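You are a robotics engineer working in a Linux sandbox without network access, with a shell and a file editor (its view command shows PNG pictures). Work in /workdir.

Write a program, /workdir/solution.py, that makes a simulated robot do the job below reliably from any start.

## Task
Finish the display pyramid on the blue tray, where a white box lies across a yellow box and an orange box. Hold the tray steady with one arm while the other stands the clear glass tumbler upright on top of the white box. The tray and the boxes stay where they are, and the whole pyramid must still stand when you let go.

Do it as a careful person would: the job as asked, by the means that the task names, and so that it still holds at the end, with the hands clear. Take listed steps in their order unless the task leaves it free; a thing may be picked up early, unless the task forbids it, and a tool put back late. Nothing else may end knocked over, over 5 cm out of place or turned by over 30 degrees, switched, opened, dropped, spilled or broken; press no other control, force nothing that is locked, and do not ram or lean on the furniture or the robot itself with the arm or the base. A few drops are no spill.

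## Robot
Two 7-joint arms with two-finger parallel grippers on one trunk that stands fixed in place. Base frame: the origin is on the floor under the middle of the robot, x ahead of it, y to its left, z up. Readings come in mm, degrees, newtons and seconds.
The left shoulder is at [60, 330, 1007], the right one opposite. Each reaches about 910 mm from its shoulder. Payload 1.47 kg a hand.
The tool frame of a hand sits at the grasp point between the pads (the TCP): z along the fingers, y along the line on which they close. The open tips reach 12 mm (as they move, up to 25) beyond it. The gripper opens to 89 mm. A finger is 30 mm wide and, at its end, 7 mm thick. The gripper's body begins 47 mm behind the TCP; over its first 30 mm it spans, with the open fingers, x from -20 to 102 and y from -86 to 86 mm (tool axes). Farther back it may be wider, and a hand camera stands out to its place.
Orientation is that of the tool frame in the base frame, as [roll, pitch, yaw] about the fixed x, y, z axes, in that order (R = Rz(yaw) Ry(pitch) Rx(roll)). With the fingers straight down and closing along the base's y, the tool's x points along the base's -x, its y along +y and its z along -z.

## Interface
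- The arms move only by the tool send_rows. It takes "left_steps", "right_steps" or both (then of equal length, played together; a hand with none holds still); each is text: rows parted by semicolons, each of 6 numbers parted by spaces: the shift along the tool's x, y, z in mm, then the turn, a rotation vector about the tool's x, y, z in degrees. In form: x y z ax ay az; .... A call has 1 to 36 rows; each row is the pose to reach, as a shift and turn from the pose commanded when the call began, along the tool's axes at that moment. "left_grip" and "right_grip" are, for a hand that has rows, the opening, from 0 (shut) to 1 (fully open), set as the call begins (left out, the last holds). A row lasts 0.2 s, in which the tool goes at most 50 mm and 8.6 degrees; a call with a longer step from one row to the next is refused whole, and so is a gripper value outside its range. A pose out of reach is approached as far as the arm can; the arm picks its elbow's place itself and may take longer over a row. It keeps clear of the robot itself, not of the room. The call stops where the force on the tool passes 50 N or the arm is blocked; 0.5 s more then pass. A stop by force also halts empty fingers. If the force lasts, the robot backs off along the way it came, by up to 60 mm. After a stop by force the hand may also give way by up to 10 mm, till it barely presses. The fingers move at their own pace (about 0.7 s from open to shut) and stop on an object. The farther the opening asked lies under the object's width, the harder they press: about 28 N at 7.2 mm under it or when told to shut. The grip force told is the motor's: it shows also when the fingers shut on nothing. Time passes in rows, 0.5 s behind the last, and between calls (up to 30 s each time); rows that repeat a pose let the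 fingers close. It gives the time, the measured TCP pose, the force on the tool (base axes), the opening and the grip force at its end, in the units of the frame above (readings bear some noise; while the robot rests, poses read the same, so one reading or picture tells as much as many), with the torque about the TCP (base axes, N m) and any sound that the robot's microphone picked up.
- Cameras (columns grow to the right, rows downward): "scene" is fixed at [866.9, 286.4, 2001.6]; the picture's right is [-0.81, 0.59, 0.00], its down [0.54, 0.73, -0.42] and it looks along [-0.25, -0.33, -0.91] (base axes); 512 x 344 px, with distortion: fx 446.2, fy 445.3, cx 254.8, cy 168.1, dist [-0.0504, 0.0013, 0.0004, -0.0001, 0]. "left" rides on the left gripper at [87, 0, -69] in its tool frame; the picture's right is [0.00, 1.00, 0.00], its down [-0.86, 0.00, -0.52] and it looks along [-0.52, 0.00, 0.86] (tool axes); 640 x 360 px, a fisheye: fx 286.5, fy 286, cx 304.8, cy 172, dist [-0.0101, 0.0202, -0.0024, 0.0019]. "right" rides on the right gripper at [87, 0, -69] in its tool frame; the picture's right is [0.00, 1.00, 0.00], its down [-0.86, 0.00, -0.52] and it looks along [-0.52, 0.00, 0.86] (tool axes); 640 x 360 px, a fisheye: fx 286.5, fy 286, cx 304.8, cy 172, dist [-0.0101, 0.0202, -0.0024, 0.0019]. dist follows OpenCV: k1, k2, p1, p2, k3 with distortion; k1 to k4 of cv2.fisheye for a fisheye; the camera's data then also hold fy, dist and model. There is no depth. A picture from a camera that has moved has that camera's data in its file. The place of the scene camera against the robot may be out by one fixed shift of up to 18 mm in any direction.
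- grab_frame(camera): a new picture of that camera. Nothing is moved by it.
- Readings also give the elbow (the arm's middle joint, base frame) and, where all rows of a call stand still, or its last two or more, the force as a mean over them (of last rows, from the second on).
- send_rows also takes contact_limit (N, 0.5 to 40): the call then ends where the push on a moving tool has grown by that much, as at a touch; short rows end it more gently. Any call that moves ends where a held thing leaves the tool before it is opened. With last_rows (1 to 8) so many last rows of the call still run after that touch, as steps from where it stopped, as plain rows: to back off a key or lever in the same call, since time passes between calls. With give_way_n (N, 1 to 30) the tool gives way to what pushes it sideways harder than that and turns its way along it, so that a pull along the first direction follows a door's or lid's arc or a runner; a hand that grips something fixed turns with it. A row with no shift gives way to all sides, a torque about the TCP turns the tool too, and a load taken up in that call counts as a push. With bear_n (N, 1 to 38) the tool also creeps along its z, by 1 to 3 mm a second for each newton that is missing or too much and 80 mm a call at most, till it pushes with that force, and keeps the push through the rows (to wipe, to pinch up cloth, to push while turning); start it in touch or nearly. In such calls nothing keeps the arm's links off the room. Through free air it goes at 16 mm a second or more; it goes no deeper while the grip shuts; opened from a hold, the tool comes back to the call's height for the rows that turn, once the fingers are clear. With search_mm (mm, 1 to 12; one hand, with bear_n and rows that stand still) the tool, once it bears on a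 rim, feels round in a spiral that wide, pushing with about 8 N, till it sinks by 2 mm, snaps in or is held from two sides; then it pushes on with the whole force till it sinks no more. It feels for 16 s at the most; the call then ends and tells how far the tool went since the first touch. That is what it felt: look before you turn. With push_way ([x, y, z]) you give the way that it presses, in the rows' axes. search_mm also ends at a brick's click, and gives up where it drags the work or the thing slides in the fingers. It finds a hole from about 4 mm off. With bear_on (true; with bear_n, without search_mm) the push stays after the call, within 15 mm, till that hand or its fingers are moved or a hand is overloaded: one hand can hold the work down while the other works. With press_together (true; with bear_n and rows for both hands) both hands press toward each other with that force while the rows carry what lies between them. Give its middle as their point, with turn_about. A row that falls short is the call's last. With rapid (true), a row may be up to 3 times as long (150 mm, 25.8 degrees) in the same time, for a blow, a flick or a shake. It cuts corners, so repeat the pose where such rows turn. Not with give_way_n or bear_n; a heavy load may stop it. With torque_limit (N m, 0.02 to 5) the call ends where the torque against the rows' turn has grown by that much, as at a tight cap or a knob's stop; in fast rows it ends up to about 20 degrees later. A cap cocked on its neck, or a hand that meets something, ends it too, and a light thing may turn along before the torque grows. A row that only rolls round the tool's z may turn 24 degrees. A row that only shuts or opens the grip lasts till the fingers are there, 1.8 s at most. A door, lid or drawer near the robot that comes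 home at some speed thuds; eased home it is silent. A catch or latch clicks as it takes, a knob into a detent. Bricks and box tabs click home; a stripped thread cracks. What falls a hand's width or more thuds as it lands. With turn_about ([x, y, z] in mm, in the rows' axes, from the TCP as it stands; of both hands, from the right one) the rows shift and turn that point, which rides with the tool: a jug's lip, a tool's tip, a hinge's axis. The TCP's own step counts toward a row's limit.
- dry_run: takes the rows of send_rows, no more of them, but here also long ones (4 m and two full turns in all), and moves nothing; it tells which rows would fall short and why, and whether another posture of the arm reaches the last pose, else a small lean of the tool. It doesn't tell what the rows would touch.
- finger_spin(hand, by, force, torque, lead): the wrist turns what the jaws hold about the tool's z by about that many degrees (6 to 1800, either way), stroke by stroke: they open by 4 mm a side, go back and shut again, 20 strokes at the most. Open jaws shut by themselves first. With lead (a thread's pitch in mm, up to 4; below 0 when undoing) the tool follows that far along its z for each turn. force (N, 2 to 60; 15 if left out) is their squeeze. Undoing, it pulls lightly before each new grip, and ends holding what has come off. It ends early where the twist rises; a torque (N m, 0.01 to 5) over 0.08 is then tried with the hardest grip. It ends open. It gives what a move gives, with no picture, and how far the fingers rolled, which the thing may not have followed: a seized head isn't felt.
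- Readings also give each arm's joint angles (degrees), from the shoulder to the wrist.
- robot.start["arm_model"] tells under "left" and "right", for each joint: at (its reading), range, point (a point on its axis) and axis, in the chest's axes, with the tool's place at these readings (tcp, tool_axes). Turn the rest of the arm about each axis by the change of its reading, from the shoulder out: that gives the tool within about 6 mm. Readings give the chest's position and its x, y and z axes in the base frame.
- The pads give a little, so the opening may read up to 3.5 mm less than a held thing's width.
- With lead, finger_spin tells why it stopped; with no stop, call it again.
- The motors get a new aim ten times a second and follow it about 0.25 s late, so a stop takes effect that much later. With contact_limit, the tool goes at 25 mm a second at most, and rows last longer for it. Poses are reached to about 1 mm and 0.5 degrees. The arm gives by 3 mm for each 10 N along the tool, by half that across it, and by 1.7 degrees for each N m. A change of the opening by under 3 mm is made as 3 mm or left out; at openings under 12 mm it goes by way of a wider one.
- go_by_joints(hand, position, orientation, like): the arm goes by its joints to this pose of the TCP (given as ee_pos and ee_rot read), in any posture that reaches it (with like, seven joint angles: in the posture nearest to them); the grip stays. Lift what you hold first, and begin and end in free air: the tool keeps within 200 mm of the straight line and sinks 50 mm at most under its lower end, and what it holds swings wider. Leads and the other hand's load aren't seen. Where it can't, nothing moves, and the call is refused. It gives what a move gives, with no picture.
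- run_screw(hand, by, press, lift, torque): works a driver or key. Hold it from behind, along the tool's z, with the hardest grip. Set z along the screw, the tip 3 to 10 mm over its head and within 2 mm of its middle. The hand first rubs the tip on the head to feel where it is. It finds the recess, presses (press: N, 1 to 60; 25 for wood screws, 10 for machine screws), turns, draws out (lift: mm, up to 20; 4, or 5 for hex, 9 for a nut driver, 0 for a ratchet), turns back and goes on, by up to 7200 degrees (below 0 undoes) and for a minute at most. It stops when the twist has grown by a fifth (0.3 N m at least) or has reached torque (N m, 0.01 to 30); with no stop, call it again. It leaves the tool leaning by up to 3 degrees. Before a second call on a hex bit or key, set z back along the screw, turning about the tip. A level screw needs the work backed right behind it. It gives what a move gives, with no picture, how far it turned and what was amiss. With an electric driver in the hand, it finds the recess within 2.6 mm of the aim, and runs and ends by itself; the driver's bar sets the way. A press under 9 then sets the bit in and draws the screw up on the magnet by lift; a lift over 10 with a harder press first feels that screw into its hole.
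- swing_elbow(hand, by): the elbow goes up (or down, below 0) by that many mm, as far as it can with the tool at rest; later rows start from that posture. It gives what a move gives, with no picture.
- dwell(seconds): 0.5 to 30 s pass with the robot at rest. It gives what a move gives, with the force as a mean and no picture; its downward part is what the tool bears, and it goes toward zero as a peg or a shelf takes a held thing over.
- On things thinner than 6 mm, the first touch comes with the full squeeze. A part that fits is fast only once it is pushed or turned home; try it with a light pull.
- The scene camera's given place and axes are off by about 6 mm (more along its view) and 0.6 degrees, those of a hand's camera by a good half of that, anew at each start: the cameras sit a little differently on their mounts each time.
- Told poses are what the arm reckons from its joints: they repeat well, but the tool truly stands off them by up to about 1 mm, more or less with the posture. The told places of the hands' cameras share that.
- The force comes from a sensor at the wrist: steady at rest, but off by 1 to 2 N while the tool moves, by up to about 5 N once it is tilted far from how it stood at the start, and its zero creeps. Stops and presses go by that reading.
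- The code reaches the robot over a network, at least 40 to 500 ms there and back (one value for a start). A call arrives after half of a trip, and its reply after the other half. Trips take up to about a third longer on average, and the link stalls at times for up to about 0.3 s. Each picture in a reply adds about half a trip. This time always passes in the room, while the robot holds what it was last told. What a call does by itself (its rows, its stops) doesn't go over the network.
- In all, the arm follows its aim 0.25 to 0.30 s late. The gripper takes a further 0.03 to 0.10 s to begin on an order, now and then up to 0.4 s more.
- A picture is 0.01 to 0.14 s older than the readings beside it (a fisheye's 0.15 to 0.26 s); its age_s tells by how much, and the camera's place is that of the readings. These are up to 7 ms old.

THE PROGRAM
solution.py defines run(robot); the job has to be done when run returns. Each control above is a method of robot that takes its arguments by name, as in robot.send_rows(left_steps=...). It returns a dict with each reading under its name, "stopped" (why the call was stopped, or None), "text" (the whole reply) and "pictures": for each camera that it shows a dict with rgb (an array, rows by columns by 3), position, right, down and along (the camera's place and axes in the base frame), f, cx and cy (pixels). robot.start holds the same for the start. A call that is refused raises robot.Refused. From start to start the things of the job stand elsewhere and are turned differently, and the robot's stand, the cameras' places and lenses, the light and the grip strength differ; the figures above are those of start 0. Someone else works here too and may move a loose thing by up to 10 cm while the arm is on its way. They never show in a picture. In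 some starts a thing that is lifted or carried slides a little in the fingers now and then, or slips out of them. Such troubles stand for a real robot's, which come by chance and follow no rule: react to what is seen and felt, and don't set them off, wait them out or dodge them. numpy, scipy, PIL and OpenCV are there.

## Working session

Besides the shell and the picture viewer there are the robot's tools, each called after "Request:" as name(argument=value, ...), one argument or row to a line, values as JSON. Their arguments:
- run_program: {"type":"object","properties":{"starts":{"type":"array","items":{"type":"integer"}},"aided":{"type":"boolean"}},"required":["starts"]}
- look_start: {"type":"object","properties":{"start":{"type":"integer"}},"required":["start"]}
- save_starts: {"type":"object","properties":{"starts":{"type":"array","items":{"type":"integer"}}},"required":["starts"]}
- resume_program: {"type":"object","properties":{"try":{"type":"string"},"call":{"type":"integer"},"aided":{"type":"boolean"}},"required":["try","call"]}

Start 0 reads:
t: 0.0
left_ee_pos: [448.7, 113.9, 1001.7]
left_ee_rot: [-180.0, -0.1, -180.0]
left_force: [0.0, 0.0, 0.0]
left_wrist_torque: [0.0, 0.0, 0.0]
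left_width: 88.9
left_gripper_force: 0.0
left_joint angles: [27.1, -5.8, 1.9, 117.6, 0.2, 68.4, -151.1]
left_elbow: [78.9, 317.9, 1304.1]
right_ee_pos: [433.7, -319.0, 992.4]
right_ee_rot: [179.9, 0.0, -180.0]
right_force: [0.0, 0.0, 0.0]
right_wrist_torque: [0.0, 0.0, 0.0]
right_width: 88.9
right_gripper_force: 0.1
right_joint angles: [70.4, -39.3, -55.3, 130.3, -32.3, 76.9, -149.7]
right_elbow: [45.8, -498.0, 1253.0]
chest position: [-0.2, -0.1, 1007.0]
chest axes: [[1.0, -0.0002, 0.0], [0.0002, 1.0, 0.0], [0.0, 0.0, 1.0]]
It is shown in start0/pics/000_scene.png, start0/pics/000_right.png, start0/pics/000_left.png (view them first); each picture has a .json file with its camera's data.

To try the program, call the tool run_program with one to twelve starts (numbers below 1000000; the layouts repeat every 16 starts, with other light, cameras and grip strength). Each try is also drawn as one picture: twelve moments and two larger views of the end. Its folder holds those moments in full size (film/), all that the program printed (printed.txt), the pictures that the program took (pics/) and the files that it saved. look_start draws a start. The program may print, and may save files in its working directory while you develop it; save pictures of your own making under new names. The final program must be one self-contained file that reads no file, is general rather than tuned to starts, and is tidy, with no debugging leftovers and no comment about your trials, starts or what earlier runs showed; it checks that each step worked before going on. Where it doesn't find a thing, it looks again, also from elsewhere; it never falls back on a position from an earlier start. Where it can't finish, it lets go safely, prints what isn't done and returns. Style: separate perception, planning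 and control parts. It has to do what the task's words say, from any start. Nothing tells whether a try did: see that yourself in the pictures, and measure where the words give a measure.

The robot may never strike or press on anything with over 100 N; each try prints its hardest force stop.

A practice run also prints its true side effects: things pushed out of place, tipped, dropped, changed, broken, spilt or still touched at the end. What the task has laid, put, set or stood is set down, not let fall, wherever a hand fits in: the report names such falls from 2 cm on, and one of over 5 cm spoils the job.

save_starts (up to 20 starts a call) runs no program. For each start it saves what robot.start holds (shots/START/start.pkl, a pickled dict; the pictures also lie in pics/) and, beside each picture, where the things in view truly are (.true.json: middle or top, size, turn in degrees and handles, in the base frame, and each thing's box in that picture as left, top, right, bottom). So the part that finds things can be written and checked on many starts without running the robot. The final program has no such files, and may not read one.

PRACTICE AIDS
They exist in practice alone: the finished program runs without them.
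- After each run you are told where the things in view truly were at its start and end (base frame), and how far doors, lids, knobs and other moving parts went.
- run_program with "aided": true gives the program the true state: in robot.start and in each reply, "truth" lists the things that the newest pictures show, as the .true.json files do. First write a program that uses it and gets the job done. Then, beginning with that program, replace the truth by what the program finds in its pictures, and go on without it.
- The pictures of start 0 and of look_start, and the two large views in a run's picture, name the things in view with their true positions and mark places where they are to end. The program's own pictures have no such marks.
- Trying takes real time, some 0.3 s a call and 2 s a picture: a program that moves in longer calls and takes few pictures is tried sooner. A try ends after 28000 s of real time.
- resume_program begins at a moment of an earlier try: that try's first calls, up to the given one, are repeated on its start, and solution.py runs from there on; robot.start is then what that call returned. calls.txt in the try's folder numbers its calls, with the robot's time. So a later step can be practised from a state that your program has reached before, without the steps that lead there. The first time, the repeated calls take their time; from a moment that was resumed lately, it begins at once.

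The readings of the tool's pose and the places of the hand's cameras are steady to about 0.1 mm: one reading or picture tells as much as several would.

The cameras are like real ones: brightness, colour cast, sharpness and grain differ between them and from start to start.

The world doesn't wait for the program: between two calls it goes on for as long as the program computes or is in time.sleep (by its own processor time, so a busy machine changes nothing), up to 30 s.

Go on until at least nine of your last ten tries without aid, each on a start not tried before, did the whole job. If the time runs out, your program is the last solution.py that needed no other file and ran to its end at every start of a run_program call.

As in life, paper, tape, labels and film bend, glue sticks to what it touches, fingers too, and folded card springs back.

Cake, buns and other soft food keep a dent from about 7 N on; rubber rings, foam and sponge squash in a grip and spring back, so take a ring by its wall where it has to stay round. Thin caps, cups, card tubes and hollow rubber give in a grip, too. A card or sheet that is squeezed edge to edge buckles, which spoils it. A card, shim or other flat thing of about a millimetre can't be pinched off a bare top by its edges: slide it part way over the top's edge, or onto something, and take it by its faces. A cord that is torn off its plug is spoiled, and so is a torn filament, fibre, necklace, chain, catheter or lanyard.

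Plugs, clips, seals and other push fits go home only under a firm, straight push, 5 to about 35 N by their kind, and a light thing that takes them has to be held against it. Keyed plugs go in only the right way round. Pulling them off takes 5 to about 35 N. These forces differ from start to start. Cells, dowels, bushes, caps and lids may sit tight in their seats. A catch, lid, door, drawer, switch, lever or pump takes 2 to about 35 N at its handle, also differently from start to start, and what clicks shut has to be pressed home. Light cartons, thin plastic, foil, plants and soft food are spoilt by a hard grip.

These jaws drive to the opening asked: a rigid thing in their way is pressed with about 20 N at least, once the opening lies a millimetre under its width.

```bash
cd /workdir; ls -laR . | head -50; cat start0/pics/*.json; nproc; free -g; python3 -V; python3 -c "import cv2, scipy, numpy; print(cv2.__version__, scipy.__version__, numpy.__version__)"
```

```text
.:
total 16
drwxr-xr-x  4 agent agent 4096 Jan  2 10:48 .
drwxr-xr-x 22 root  root  4096 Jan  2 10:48 ..
drwxr-xr-x  2 agent agent 4096 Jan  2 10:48 pics
drwxr-xr-x  3 agent agent 4096 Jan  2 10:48 start0

./pics:
total 8
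drwxr-xr-x 2 agent agent 4096 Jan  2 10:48 .
drwxr-xr-x 4 agent agent 4096 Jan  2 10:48 ..

./start0:
total 12
drwxr-xr-x 3 agent agent 4096 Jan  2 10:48 .
drwxr-xr-x 4 agent agent 4096 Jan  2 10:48 ..
drwxr-xr-x 2 agent agent 4096 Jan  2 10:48 pics

./start0/pics:
total 936
drwxr-xr-x 2 agent agent   4096 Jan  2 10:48 .
drwxr-xr-x 3 agent agent   4096 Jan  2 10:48 ..
-rw-r--r-- 1 agent agent    268 Jan  1  1970 000_left.json
-rw-r--r-- 1 agent agent 291111 Jan  1  1970 000_left.png
-rw-r--r-- 1 agent agent    270 Jan  1  1970 000_right.json
-rw-r--r-- 1 agent agent 331429 Jan  1  1970 000_right.png
-rw-r--r-- 1 agent agent    275 Jan  1  1970 000_scene.json
-rw-r--r-- 1 agent agent 308038 Jan  1  1970 000_scene.png
{"position": [363.0, 112.6, 1070.6], "right": [0.0002, 1.0, 0.0005], "down": [0.8571, -0.0005, 0.515], "along": [0.515, 0.0003, -0.8571], "f": 286.5, "cx": 304.8, "cy": 172.0, "fy": 286.0, "dist": [-0.0101, 0.0202, -0.0024, 0.0019], "model": "fisheye", "age_s": 0.227}{"position": [346.2, -318.3, 1061.9], "right": [0.0006, 1.0, 0.0012], "down": [0.8557, -0.0012, 0.5175], "along": [0.5176, 0.0008, -0.8557], "f": 286.5, "cx": 304.8, "cy": 172.0, "fy": 286.0, "dist": [-0.0101, 0.0202, -0.0024, 0.0019], "model": "fisheye", "age_s": 0.24}{"position": [866.9, 286.4, 2001.6], "right": [-0.8053, 0.5929, 0.0], "down": [0.5394, 0.7326, -0.4151], "along": [-0.2461, -0.3343, -0.9098], "f": 446.2, "cx": 254.8, "cy": 168.1, "fy": 445.3, "dist": [-0.0504, 0.0013, 0.0004, -0.0001, 0], "model": "radial", "age_s": 0.059}2
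               total        used        free      shared  buff/cache   available
Mem:               3           0           3           0           0           3
Swap:              0           0           0
Python 3.13.15
4.12.0 1.16.1 2.3.5
```

View /workdir/start0/pics/000_scene.png

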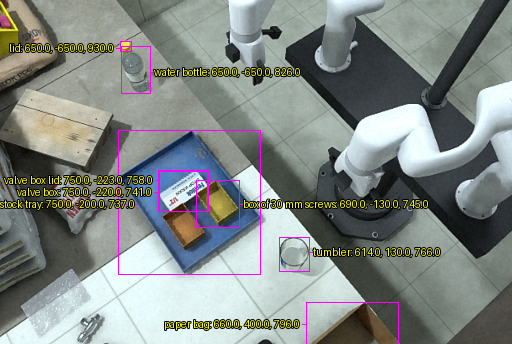

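View /workdir/start0/pics/000_right.png

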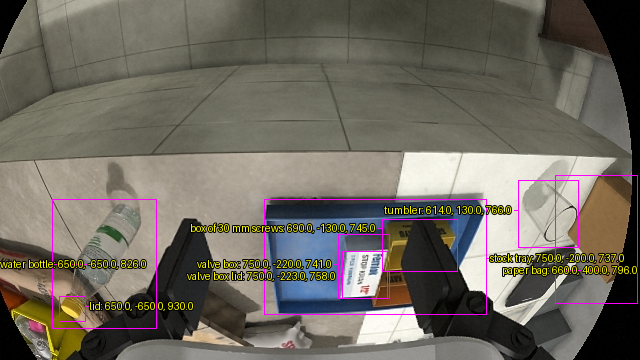

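View /workdir/start0/pics/000_left.png

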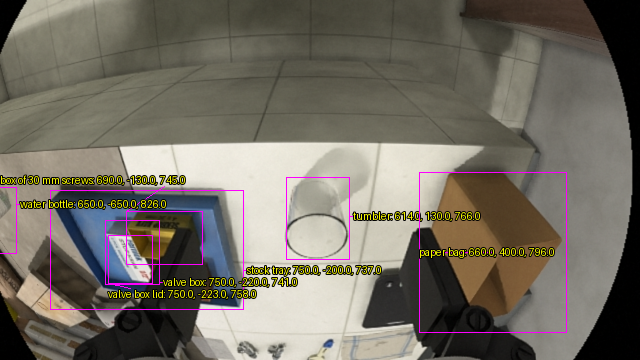

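Request:
save_starts(
  starts=[0,1,2,3,4,5,6,7,8,9,10,11,12,13,14,15],
)

```text
shots/0: start.pkl, pics/000_scene.true.json, pics/000_right.true.json, pics/000_left.true.json
shots/1: start.pkl, pics/000_scene.true.json, pics/000_right.true.json, pics/000_left.true.json
shots/2: start.pkl, pics/000_scene.true.json, pics/000_right.true.json, pics/000_left.true.json
shots/3: start.pkl, pics/000_scene.true.json, pics/000_right.true.json, pics/000_left.true.json
shots/4: start.pkl, pics/000_scene.true.json, pics/000_right.true.json, pics/000_left.true.json
shots/5: start.pkl, pics/000_scene.true.json, pics/000_right.true.json, pics/000_left.true.json
shots/6: start.pkl, pics/000_scene.true.json, pics/000_right.true.json, pics/000_left.true.json
shots/7: start.pkl, pics/000_scene.true.json, pics/000_right.true.json, pics/000_left.true.json
shots/8: start.pkl, pics/000_scene.true.json, pics/000_right.true.json, pics/000_left.true.json
shots/9: start.pkl, pics/000_scene.true.json, pics/000_right.true.json, pics/000_left.true.json
shots/10: start.pkl, pics/000_scene.true.json, pics/000_right.true.json, pics/000_left.true.json
shots/11: start.pkl, pics/000_scene.true.json, pics/000_right.true.json, pics/000_left.true.json
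shots/12: start.pkl, pics/000_scene.true.json, pics/000_right.true.json, pics/000_left.true.json
shots/13: start.pkl, pics/000_scene.true.json, pics/000_right.true.json, pics/000_left.true.json
shots/14: start.pkl, pics/000_scene.true.json, pics/000_right.true.json, pics/000_left.true.json
shots/15: start.pkl, pics/000_scene.true.json, pics/000_right.true.json, pics/000_left.true.json
```

Request:
look_start(
  start=1,
)

```text
t: 0.0
left_ee_pos: [442.3, 135.7, 986.0]
left_ee_rot: [-180.0, 0.0, 179.9]
left_force: [0.0, 0.0, 0.0]
left_wrist_torque: [0.0, 0.0, 0.0]
left_width: 88.8
left_gripper_force: 0.1
left_joint angles: [40.0, -8.6, -12.4, 122.9, -2.0, 65.5, -151.4]
left_elbow: [73.0, 334.1, 1303.8]
right_ee_pos: [387.9, -252.5, 1059.2]
right_ee_rot: [-179.9, 0.0, 179.9]
right_force: [0.0, 0.0, 0.0]
right_wrist_torque: [0.0, 0.0, 0.0]
right_width: 88.8
right_gripper_force: 0.1
right_joint angles: [73.8, -42.1, -42.3, 126.2, -26.9, 87.9, -139.0]
right_elbow: [47.0, -500.9, 1250.0]
chest position: [0.1, 0.0, 1007.1]
chest axes: [[1.0, -0.0002, 0.0], [0.0002, 1.0, 0.0], [0.0, 0.0, 1.0]]
pictures: runs/002_start1/pics/000_scene.png, runs/002_start1/pics/000_right.png, runs/002_start1/pics/000_left.png
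```

```bash
cd /workdir; ls shots/0 shots/0/pics; for c in scene left right; do cat shots/0/pics/000_$c.true.json; echo; done; python3 -c "
import pickle
d=pickle.load(open('shots/0/start.pkl','rb'))
for k,v in d.items():
    if k=='pictures':
        for c,p in v.items(): print(c,{a:(b if a!='rgb' else b.shape) for a,b in p.items()})
    else: print(k,repr(v))
"
```

```text
shots/0:
pics
start.pkl

shots/0/pics:
000_left.json
000_left.png
000_left.true.json
000_right.json
000_right.png
000_right.true.json
000_scene.json
000_scene.png
000_scene.true.json
{"time_s": 0.0, "things": [{"name": "stock tray", "centre": [750.0, -200.0, 737.0], "size": [360.0, 270.0, 35.0], "yaw": -90.0, "tilt": 0, "foot_top_z": [720.0, 755.0], "box": [118, 130, 260, 274]}, {"name": "tumbler", "centre": [614.0, 130.0, 766.0], "size": [80.0, 78.0, 92.0], "yaw": 81.0, "tilt": 0, "foot_top_z": [720.0, 812.0], "box": [279, 237, 309, 271]}, {"name": "valve box", "centre": [750.0, -220.0, 741.0], "size": [135.0, 68.0, 36.0], "yaw": 0.0, "tilt": 0, "foot_top_z": [723.0, 759.0], "box": [158, 170, 208, 211]}, {"name": "lid", "centre": [650.0, -650.0, 930.0], "size": [32.0, 32.0, 13.0], "yaw": -90.0, "tilt": 0, "foot_top_z": [923.0, 936.0], "box": [120, 41, 131, 51]}, {"name": "valve box lid", "centre": [750.0, -223.0, 758.0], "handles": [[750.0, -252.0, 758.0]], "moves": "turns", "axis": [-1.0, 0.0, 0.0], "pivot": [750.0, -187.0, 758.0], "now": -0.0, "shut_open": [0.0, 170.0], "box": [159, 171, 207, 211]}, {"name": "box of 30 mm screws", "centre": [690.0, -130.0, 745.0], "size": [112.0, 72.0, 45.0], "yaw": -90.0, "tilt": 0, "foot_top_z": [723.0, 768.0], "box": [196, 180, 239, 227]}, {"name": "paper bag", "centre": [660.0, 400.0, 796.0], "corners": [[745.0, 345.0, 752.0], [745.0, 455.0, 891.0], [575.0,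 455.0, 891.0], [575.0, 345.0, 752.0]], "top_z": 891.0, "box": [306, 302, 398, 348]}, {"name": "water bottle", "centre": [650.0, -650.0, 826.0], "size": [64.0, 64.0, 213.0], "yaw": -90.0, "tilt": 0, "foot_top_z": [720.0, 933.0], "box": [121, 46, 150, 93]}]}
{"time_s": 0.0, "things": [{"name": "stock tray", "centre": [750.0, -200.0, 737.0], "size": [360.0, 270.0, 35.0], "yaw": -90.0, "tilt": 0, "foot_top_z": [720.0, 755.0], "box": [50, 190, 243, 309]}, {"name": "tumbler", "centre": [614.0, 130.0, 766.0], "size": [80.0, 78.0, 92.0], "yaw": 81.0, "tilt": 0, "foot_top_z": [720.0, 812.0], "box": [286, 177, 349, 259]}, {"name": "valve box", "centre": [750.0, -220.0, 741.0], "size": [135.0, 68.0, 36.0], "yaw": 0.0, "tilt": 0, "foot_top_z": [723.0, 759.0], "box": [105, 220, 159, 284]}, {"name": "lid", "centre": [650.0, -650.0, 930.0], "size": [32.0, 32.0, 13.0], "yaw": -90.0, "tilt": 0, "foot_top_z": [923.0, 936.0]}, {"name": "valve box lid", "centre": [750.0, -223.0, 758.0], "handles": [[750.0, -252.0, 758.0]], "moves": "turns", "axis": [-1.0, 0.0, 0.0], "pivot": [750.0, -187.0, 758.0], "now": -0.0, "shut_open": [0.0, 170.0], "box": [108, 235, 152, 283]}, {"name": "box of 30 mm screws", "centre": [690.0, -130.0, 745.0], "size": [112.0, 72.0, 45.0], "yaw": -90.0, "tilt": 0, "foot_top_z": [723.0, 768.0], "box": [126, 211, 202, 264]}, {"name": "paper bag", "centre": [660.0, 400.0, 796.0], "corners": [[745.0, 345.0, 752.0], [745.0, 455.0, 891.0], [575.0, 455.0, 891.0], [575.0, 345.0, 752.0]], "top_z": 891.0, "box": [419, 172, 566, 332]}, {"name": "water bottle", "centre": [650.0, -650.0, 826.0], "size": [64.0, 64.0, 213.0], "yaw": -90.0, "tilt": 0, "foot_top_z": [720.0, 933.0], "box": [-27, 187, 16, 253]}]}
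{"time_s": 0.0, "things": [{"name": "stock tray", "centre": [750.0, -200.0, 737.0], "size": [360.0, 270.0, 35.0], "yaw": -90.0, "tilt": 0, "foot_top_z": [720.0, 755.0], "box": [264, 199, 486, 314]}, {"name": "tumbler", "centre": [614.0, 130.0, 766.0], "size": [80.0, 78.0, 92.0], "yaw": 81.0, "tilt": 0, "foot_top_z": [720.0, 812.0], "box": [518, 180, 578, 247]}, {"name": "valve box", "centre": [750.0, -220.0, 741.0], "size": [135.0, 68.0, 36.0], "yaw": 0.0, "tilt": 0, "foot_top_z": [723.0, 759.0], "box": [338, 234, 389, 298]}, {"name": "lid", "centre": [650.0, -650.0, 930.0], "size": [32.0, 32.0, 13.0], "yaw": -90.0, "tilt": 0, "foot_top_z": [923.0, 936.0], "box": [59, 296, 85, 321]}, {"name": "valve box lid", "centre": [750.0, -223.0, 758.0], "handles": [[750.0, -252.0, 758.0]], "moves": "turns", "axis": [-1.0, 0.0, 0.0], "pivot": [750.0, -187.0, 758.0], "now": -0.0, "shut_open": [0.0, 170.0], "box": [342, 251, 387, 298]}, {"name": "box of 30 mm screws", "centre": [690.0, -130.0, 745.0], "size": [112.0, 72.0, 45.0], "yaw": -90.0, "tilt": 0, "foot_top_z": [723.0, 768.0], "box": [382, 219, 457, 271]}, {"name": "paper bag", "centre": [660.0, 400.0, 796.0], "corners": [[745.0, 345.0, 752.0], [745.0, 455.0, 891.0], [575.0, 455.0, 891.0], [575.0, 345.0, 752.0]], "top_z": 891.0, "box": [555, 175, 637, 303]}, {"name": "water bottle", "centre": [650.0, -650.0, 826.0], "size": [64.0, 64.0, 213.0], "yaw": -90.0, "tilt": 0, "foot_top_z": [720.0, 933.0], "box": [52, 199, 156, 328]}]}
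stopped None
text 't: 0.0\nleft_ee_pos: [448.7, 113.9, 1001.7]\nleft_ee_rot: [-180.0, -0.1, -180.0]\nleft_force: [0.0, 0.0, 0.0]\nleft_wrist_torque: [0.0, 0.0, 0.0]\nleft_width: 88.9\nleft_gripper_force: 0.0\nleft_joint angles: [27.1, -5.8, 1.9, 117.6, 0.2, 68.4, -151.1]\nleft_elbow: [78.9, 317.9, 1304.1]\nright_ee_pos: [433.7, -319.0, 992.4]\nright_ee_rot: [179.9, 0.0, -180.0]\nright_force: [0.0, 0.0, 0.0]\nright_wrist_torque: [0.0, 0.0, 0.0]\nright_width: 88.9\nright_gripper_force: 0.1\nright_joint angles: [70.4, -39.3, -55.3, 130.3, -32.3, 76.9, -149.7]\nright_elbow: [45.8, -498.0, 1253.0]\nchest position: [-0.2, -0.1, 1007.0]\nchest axes: [[1.0, -0.0002, 0.0], [0.0002, 1.0, 0.0], [0.0, 0.0, 1.0]]'
t 0.0
left_ee_pos [448.7, 113.9, 1001.7]
left_ee_rot [-180.0, -0.1, -180.0]
left_force [0.0, 0.0, 0.0]
left_wrist_torque [0.0, 0.0, 0.0]
left_width 88.9
left_gripper_force 0.0
left_joint angles [27.1, -5.8, 1.9, 117.6, 0.2, 68.4, -151.1]
left_elbow [78.9, 317.9, 1304.1]
right_ee_pos [433.7, -319.0, 992.4]
right_ee_rot [179.9, 0.0, -180.0]
right_force [0.0, 0.0, 0.0]
right_wrist_torque [0.0, 0.0, 0.0]
right_width 88.9
right_gripper_force 0.1
right_joint angles [70.4, -39.3, -55.3, 130.3, -32.3, 76.9, -149.7]
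right_elbow [45.8, -498.0, 1253.0]
chest position [-0.2, -0.1, 1007.0]
chest axes [[1.0, -0.0002, 0.0], [0.0002, 1.0, 0.0], [0.0, 0.0, 1.0]]
scene {'position': array([ 866.9,  286.4, 2001.6]), 'right': array([-0.8053,  0.5929,  0.    ]), 'down': array([ 0.5394,  0.7326, -0.4151]), 'along': array([-0.2461, -0.3343, -0.9098]), 'f': 446.2, 'cx': 254.8, 'cy': 168.1, 'fy': 445.3, 'dist': array([-0.0504,  0.0013,  0.0004, -0.0001,  0.    ]), 'model': 'radial', 'age_s': 0.059, 'rgb': (344, 512, 3)}
right {'position': array([ 346.2, -318.3, 1061.9]), 'right': array([6.0e-04, 1.0e+00, 1.2e-03]), 'down': array([ 0.8557, -0.0012,  0.5175]), 'along': array([ 5.176e-01,  8.000e-04, -8.557e-01]), 'f': 286.5, 'cx': 304.8, 'cy': 172.0, 'fy': 286.0, 'dist': array([-0.0101,  0.0202, -0.0024,  0.0019]), 'model': 'fisheye', 'age_s': 0.24, 'rgb': (360, 640, 3)}
left {'position': array([ 363. ,  112.6, 1070.6]), 'right': array([2.e-04, 1.e+00, 5.e-04]), 'down': array([ 8.571e-01, -5.000e-04,  5.150e-01]), 'along': array([ 5.150e-01,  3.000e-04, -8.571e-01]), 'f': 286.5, 'cx': 304.8, 'cy': 172.0, 'fy': 286.0, 'dist': array([-0.0101,  0.0202, -0.0024,  0.0019]), 'model': 'fisheye', 'age_s': 0.227, 'rgb': (360, 640, 3)}
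arm_model {'left': {'at': [27.06, -5.81, 1.92, 117.59, 0.25, 68.37, -151.13], 'range': [[-175.0, 175.0], [-116.0, 118.0], [-175.0, 175.0], [-3.0, 181.0], [-175.0, 175.0], [-95.0, 178.0], [-175.0, 175.0]], 'point': [[60.0, 330.0, 0.0], [60.0, 330.0, 0.0], [33.6, 343.5, 291.5], [79.3, 318.2, 296.8], [382.8, 150.4, 241.7], [382.8, 150.4, 241.7], [449.1, 113.7, 144.5]], 'axis': [[0.0, 0.0, -1.0], [0.4549, 0.8906, 0.0], [0.0901, -0.046, -0.9949], [0.4843, 0.8749, 0.0034], [-0.813, 0.4486, 0.3711], [0.4829, 0.8757, -0.0006], [0.0026, -0.0007, 1.0]], 'slides': [False, False, False, False, False, False, False], 'tcp': [448.7, 113.9, -5.3], 'tool_axes': [[-1.0, 0.0002, 0.0026], [0.0002, 1.0, 0.0007], [-0.0026, 0.0007, -1.0]]}, 'right': {'at': [70.37, -39.35, -55.31, 130.33, -32.28, 76.9, -149.66], 'range': [[-175.0, 175.0], [-116.0, 118.0], [-175.0, 175.0], [-3.0, 181.0], [-175.0, 175.0], [-95.0, 178.0], [-175.0, 175.0]], 'point': [[60.0, -330.0, 0.0], [60.0, -330.0, 0.0], [-2.4, -505.0, 226.6], [46.0, -497.7, 245.5], [367.7, -357.5, 232.1], [367.7, -357.5, 232.1], [433.4, -319.0, 135.2]], 'axis': [[0.0, 0.0, 1.0], [-0.9419, 0.3359, 0.0], [-0.213, -0.5972, 0.7733], [-0.3225, 0.7901, 0.5213], [0.8409, 0.492, -0.2254], [-0.5047, 0.8633, 0.0012], [0.0005, 0.0016, -1.0]], 'slides': [False, False, False, False, False, False, False], 'tcp': [433.4, -318.8, -14.6], 'tool_axes': [[-1.0, 0.0004, -0.0005], [0.0004, 1.0, 0.0016], [0.0005, 0.0016, -1.0]]}}
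```

```bash
cd /workdir; mkdir -p dev; python3 -c "
import json,pickle
for s in range(16):
    th={}
    for c in ['scene','left','right']:
        for t in json.load(open(f'shots/{s}/pics/000_{c}.true.json'))['things']:
            th[t['name']]=t
    d=pickle.load(open(f'shots/{s}/start.pkl','rb'))
    print('==',s,d['left_ee_pos'],d['right_ee_pos'],d['pictures']['scene']['position'], d['chest position'])
    for n,t in th.items():
        print('   ',n,t['centre'],t.get('size'),t.get('yaw'),t.get('tilt'),t.get('foot_top_z'))
"
python3 -c "
import pickle,cv2,numpy as np
for c in ['scene','left','right']:
  for k in range(2):
    ims=[pickle.load(open(f'shots/{s}/start.pkl','rb'))['pictures'][c]['rgb'] for s in range(8*k,8*k+8)]
    im=np.vstack([np.hstack(ims[2*r:2*r+2]) for r in range(4)])
    cv2.imwrite(f'dev/m_{c}{k}.png',im[...,::-1])
"
```

```text
== 0 [448.7, 113.9, 1001.7] [433.7, -319.0, 992.4] [ 866.9  286.4 2001.6] [-0.2, -0.1, 1007.0]
    stock tray [750.0, -200.0, 737.0] [360.0, 270.0, 35.0] -90.0 0 [720.0, 755.0]
    tumbler [614.0, 130.0, 766.0] [80.0, 78.0, 92.0] 81.0 0 [720.0, 812.0]
    valve box [750.0, -220.0, 741.0] [135.0, 68.0, 36.0] 0.0 0 [723.0, 759.0]
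    lid [650.0, -650.0, 930.0] [32.0, 32.0, 13.0] -90.0 0 [923.0, 936.0]
    valve box lid [750.0, -223.0, 758.0] None None None None
    box of 30 mm screws [690.0, -130.0, 745.0] [112.0, 72.0, 45.0] -90.0 0 [723.0, 768.0]
    paper bag [660.0, 400.0, 796.0] None None None None
    water bottle [650.0, -650.0, 826.0] [64.0, 64.0, 213.0] -90.0 0 [720.0, 933.0]
== 1 [442.3, 135.7, 986.0] [387.9, -252.5, 1059.2] [ 786.1  -16.6 1714.9] [0.1, 0.0, 1007.1]
    stock tray [750.0, -150.0, 737.0] [360.0, 270.0, 35.0] -90.0 0 [720.0, 755.0]
    tumbler [612.0, 134.0, 766.0] [80.0, 78.0, 92.0] 129.0 0 [720.0, 812.0]
    valve box [750.0, -170.0, 741.0] [135.0, 68.0, 36.0] 0.0 0 [723.0, 759.0]
    box of 30 mm screws [690.0, -80.0, 745.0] [112.0, 72.0, 45.0] -90.0 0 [723.0, 768.0]
    paper bag [660.0, 450.0, 796.0] None None None None
== 2 [527.4, 187.0, 961.0] [427.8, -177.1, 1061.1] [ 947.1 -102.3 1676.8] [0.1, 0.0, 1007.0]
    stock tray [750.0, -150.0, 737.0] [360.0, 270.0, 35.0] -90.0 0 [720.0, 755.0]
    tumbler [696.0, 193.0, 766.0] [80.0, 78.0, 92.0] -64.0 0 [720.0, 812.0]
    valve box [750.0, -170.0, 741.0] [135.0, 68.0, 36.0] 0.0 0 [723.0, 759.0]
    paper bag [660.0, 450.0, 796.0] None None None None
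    box of 30 mm screws [690.0, -80.0, 745.0] [112.0, 72.0, 45.0] -90.0 0 [723.0, 768.0]
    kitchen scale tare button [824.0, 335.0, 739.0] None None None None
    valve box lid [750.0, -173.0, 758.0] None None None None
    box of 40 mm screws [810.0, -80.0, 745.0] [112.0, 72.0, 45.0] -90.0 0 [723.0, 768.0]
== 3 [424.0, 183.7, 1045.1] [454.0, -255.2, 1016.2] [ 571.   -66.2 1724.8] [0.0, 0.0, 1007.1]
    stock tray [750.0, -150.0, 737.0] [360.0, 270.0, 35.0] -90.0 0 [720.0, 755.0]
    tumbler [624.0, 133.0, 766.0] [80.0, 78.0, 92.0] 157.0 0 [720.0, 812.0]
    valve box [750.0, -170.0, 741.0] [135.0, 68.0, 36.0] 0.0 0 [723.0, 759.0]
    valve box lid [750.0, -173.0, 758.0] None None None None
    lid [650.0, -600.0, 930.0] [32.0, 32.0, 13.0] -90.0 0 [923.0, 936.0]
    box of 30 mm screws [690.0, -80.0, 745.0] [112.0, 72.0, 45.0] -90.0 0 [723.0, 768.0]
    paper bag [660.0, 450.0, 796.0] None None None None
    water bottle [650.0, -600.0, 826.0] [64.0, 64.0, 213.0] -90.0 0 [720.0, 933.0]
== 4 [450.5, 106.1, 1040.4] [418.1, -198.2, 1055.2] [ 778.4 -332.2 1659.6] [0.0, -0.1, 1007.0]
    stock tray [750.0, -150.0, 737.0] [360.0, 270.0, 35.0] -90.0 0 [720.0, 755.0]
    tumbler [641.0, 100.0, 766.0] [80.0, 78.0, 92.0] 102.0 0 [720.0, 812.0]
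    valve box [750.0, -170.0, 741.0] [135.0, 68.0, 36.0] 0.0 0 [723.0, 759.0]
    box of 30 mm screws [690.0, -80.0, 745.0] [112.0, 72.0, 45.0] -90.0 0 [723.0, 768.0]
    valve box lid [750.0, -173.0, 758.0] None None None None
== 5 [444.7, 127.2, 999.2] [401.9, -229.6, 1035.6] [ 804.4  186.  2067.8] [-0.1, -0.1, 1006.9]
    stock tray [750.0, -200.0, 737.0] [360.0, 270.0, 35.0] -90.0 0 [720.0, 755.0]
    tumbler [589.0, 159.0, 766.0] [80.0, 78.0, 92.0] -28.0 0 [720.0, 812.0]
    valve box [750.0, -220.0, 741.0] [135.0, 68.0, 36.0] 0.0 0 [723.0, 759.0]
    paper bag [660.0, 400.0, 796.0] None None None None
    box of 30 mm screws [690.0, -130.0, 745.0] [112.0, 72.0, 45.0] -90.0 0 [723.0, 768.0]
    valve box lid [750.0, -223.0, 758.0] None None None None
== 6 [449.0, 111.7, 979.9] [450.6, -252.1, 1013.4] [ 697.2  171.6 1676.6] [0.0, 0.1, 1007.1]
    stock tray [700.0, -150.0, 737.0] [360.0, 270.0, 35.0] -90.0 0 [720.0, 755.0]
    tumbler [616.0, 142.0, 766.0] [80.0, 78.0, 92.0] 47.0 0 [720.0, 812.0]
    valve box [700.0, -170.0, 741.0] [135.0, 68.0, 36.0] 0.0 0 [723.0, 759.0]
    box of 30 mm screws [640.0, -80.0, 745.0] [112.0, 72.0, 45.0] -90.0 0 [723.0, 768.0]
    valve box lid [700.0, -173.0, 758.0] None None None None
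    lid [600.0, -600.0, 930.0] [32.0, 32.0, 13.0] -90.0 0 [923.0, 936.0]
    paper bag [610.0, 450.0, 796.0] None None None None
    water bottle [600.0, -600.0, 826.0] [64.0, 64.0, 213.0] -90.0 0 [720.0, 933.0]
    box of 40 mm screws [760.0, -80.0, 745.0] [112.0, 72.0, 45.0] -90.0 0 [723.0, 768.0]
== 7 [431.7, 166.1, 1067.4] [515.3, -324.1, 974.3] [ 736.  -267.2 1690.2] [0.2, -0.0, 1007.0]
    stock tray [700.0, -150.0, 737.0] [360.0, 270.0, 35.0] -90.0 0 [720.0, 755.0]
    tumbler [579.0, 156.0, 766.0] [80.0, 78.0, 92.0] 175.0 0 [720.0, 812.0]
    valve box [700.0, -170.0, 741.0] [135.0, 68.0, 36.0] 0.0 0 [723.0, 759.0]
    lid [600.0, -600.0, 930.0] [32.0, 32.0, 13.0] -90.0 0 [923.0, 936.0]
    valve box lid [700.0, -173.0, 758.0] None None None None
    water bottle [600.0, -600.0, 826.0] [64.0, 64.0, 213.0] -90.0 0 [720.0, 933.0]
    box of 30 mm screws [640.0, -80.0, 745.0] [112.0, 72.0, 45.0] -90.0 0 [723.0, 768.0]
    box of 40 mm screws [760.0, -80.0, 745.0] [112.0, 72.0, 45.0] -90.0 0 [723.0, 768.0]
    paper bag [610.0, 450.0, 796.0] None None None None
== 8 [437.7, 150.3, 1013.0] [424.7, -182.8, 1037.4] [ 777.1   35.  1726.9] [-0.1, -0.1, 1007.0]
    stock tray [800.0, -150.0, 737.0] [360.0, 270.0, 35.0] -90.0 0 [720.0, 755.0]
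    tumbler [657.0, 164.0, 766.0] [80.0, 78.0, 92.0] -92.0 0 [720.0, 812.0]
    valve box [800.0, -170.0, 741.0] [135.0, 68.0, 36.0] 0.0 0 [723.0, 759.0]
    box of 30 mm screws [740.0, -80.0, 745.0] [112.0, 72.0, 45.0] -90.0 0 [723.0, 768.0]
== 9 [377.1, 103.0, 1064.8] [423.2, -189.2, 1031.7] [ 891.3 -215.4 1688.5] [-0.1, -0.0, 1007.0]
    stock tray [750.0, -150.0, 737.0] [360.0, 270.0, 35.0] -90.0 0 [720.0, 755.0]
    tumbler [676.0, 198.0, 766.0] [80.0, 78.0, 92.0] -145.0 0 [720.0, 812.0]
    valve box [750.0, -170.0, 741.0] [135.0, 68.0, 36.0] 0.0 0 [723.0, 759.0]
    box of 30 mm screws [690.0, -80.0, 745.0] [112.0, 72.0, 45.0] -90.0 0 [723.0, 768.0]
    valve box lid [750.0, -173.0, 758.0] None None None None
== 10 [440.7, 141.8, 1004.6] [405.1, -223.1, 1068.0] [ 883.3   -4.8 1729.8] [0.0, 0.0, 1007.0]
    stock tray [700.0, -150.0, 737.0] [360.0, 270.0, 35.0] -90.0 0 [720.0, 755.0]
    tumbler [563.0, 297.0, 766.0] [80.0, 78.0, 92.0] 81.0 0 [720.0, 812.0]
    valve box [700.0, -170.0, 741.0] [135.0, 68.0, 36.0] 0.0 0 [723.0, 759.0]
    box of 30 mm screws [640.0, -80.0, 745.0] [112.0, 72.0, 45.0] -90.0 0 [723.0, 768.0]
    paper bag [610.0, 450.0, 796.0] None None None None
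    valve box lid [700.0, -173.0, 758.0] None None None None
    lid [600.0, -600.0, 930.0] [32.0, 32.0, 13.0] -90.0 0 [923.0, 936.0]
== 11 [438.8, 147.0, 1020.6] [449.4, -252.1, 972.2] [ 757.2  -88.1 1700.8] [0.2, -0.0, 1007.0]
    stock tray [750.0, -150.0, 737.0] [360.0, 270.0, 35.0] -90.0 0 [720.0, 755.0]
    tumbler [654.0, 103.0, 766.0] [80.0, 78.0, 92.0] 142.0 0 [720.0, 812.0]
    valve box [750.0, -170.0, 741.0] [135.0, 68.0, 36.0] 0.0 0 [723.0, 759.0]
    valve box lid [750.0, -173.0, 758.0] None None None None
    box of 30 mm screws [690.0, -80.0, 745.0] [112.0, 72.0, 45.0] -90.0 0 [723.0, 768.0]
    lid [650.0, -600.0, 930.0] [32.0, 32.0, 13.0] -90.0 0 [923.0, 936.0]
    water bottle [650.0, -600.0, 826.0] [64.0, 64.0, 213.0] -90.0 0 [720.0, 933.0]
    paper bag [660.0, 450.0, 796.0] None None None None
== 12 [401.8, 229.0, 1033.7] [432.1, -165.7, 1037.1] [ 718.2 -166.  1763.6] [0.1, -0.1, 1006.8]
    stock tray [750.0, -100.0, 737.0] [360.0, 270.0, 35.0] -90.0 0 [720.0, 755.0]
    tumbler [570.0, 345.0, 766.0] [80.0, 78.0, 92.0] -108.0 0 [720.0, 812.0]
    valve box [750.0, -120.0, 741.0] [135.0, 68.0, 36.0] 0.0 0 [723.0, 759.0]
    box of 30 mm screws [690.0, -30.0, 745.0] [112.0, 72.0, 45.0] -90.0 0 [723.0, 768.0]
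    valve box lid [750.0, -123.0, 758.0] None None None None
    paper bag [660.0, 500.0, 796.0] None None None None
== 13 [432.9, 165.7, 999.5] [434.1, -247.6, 1029.6] [ 763.5 -324.4 1678.2] [0.1, 0.0, 1007.0]
    stock tray [750.0, -150.0, 737.0] [360.0, 270.0, 35.0] -90.0 0 [720.0, 755.0]
    tumbler [619.0, 146.0, 766.0] [80.0, 78.0, 92.0] 85.0 0 [720.0, 812.0]
    valve box [750.0, -170.0, 741.0] [135.0, 68.0, 36.0] 0.0 0 [723.0, 759.0]
    paper bag [660.0, 450.0, 796.0] None None None None
    valve box lid [750.0, -173.0, 758.0] None None None None
    box of 30 mm screws [690.0, -80.0, 745.0] [112.0, 72.0, 45.0] -90.0 0 [723.0, 768.0]
    lid [650.0, -600.0, 930.0] [32.0, 32.0, 13.0] -90.0 0 [923.0, 936.0]
== 14 [441.4, 140.6, 1028.2] [410.2, -214.0, 1050.9] [ 801.1  251.5 1663.2] [0.2, 0.0, 1007.0]
    stock tray [700.0, -100.0, 737.0] [360.0, 270.0, 35.0] -90.0 0 [720.0, 755.0]
    tumbler [636.0, 234.0, 766.0] [80.0, 78.0, 92.0] 21.0 0 [720.0, 812.0]
    valve box [700.0, -120.0, 741.0] [135.0, 68.0, 36.0] 0.0 0 [723.0, 759.0]
    box of 30 mm screws [640.0, -30.0, 745.0] [112.0, 72.0, 45.0] -90.0 0 [723.0, 768.0]
    lid [600.0, -550.0, 930.0] [32.0, 32.0, 13.0] -90.0 0 [923.0, 936.0]
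    valve box lid [700.0, -123.0, 758.0] None None None None
== 15 [441.5, 139.2, 1028.6] [411.8, -211.4, 1050.4] [ 925.1 -121.2 2099.7] [0.0, -0.1, 1006.9]
    stock tray [800.0, -150.0, 737.0] [360.0, 270.0, 35.0] -90.0 0 [720.0, 755.0]
    tumbler [634.0, 263.0, 766.0] [80.0, 78.0, 92.0] 20.0 0 [720.0, 812.0]
    valve box [800.0, -170.0, 741.0] [135.0, 68.0, 36.0] 0.0 0 [723.0, 759.0]
```

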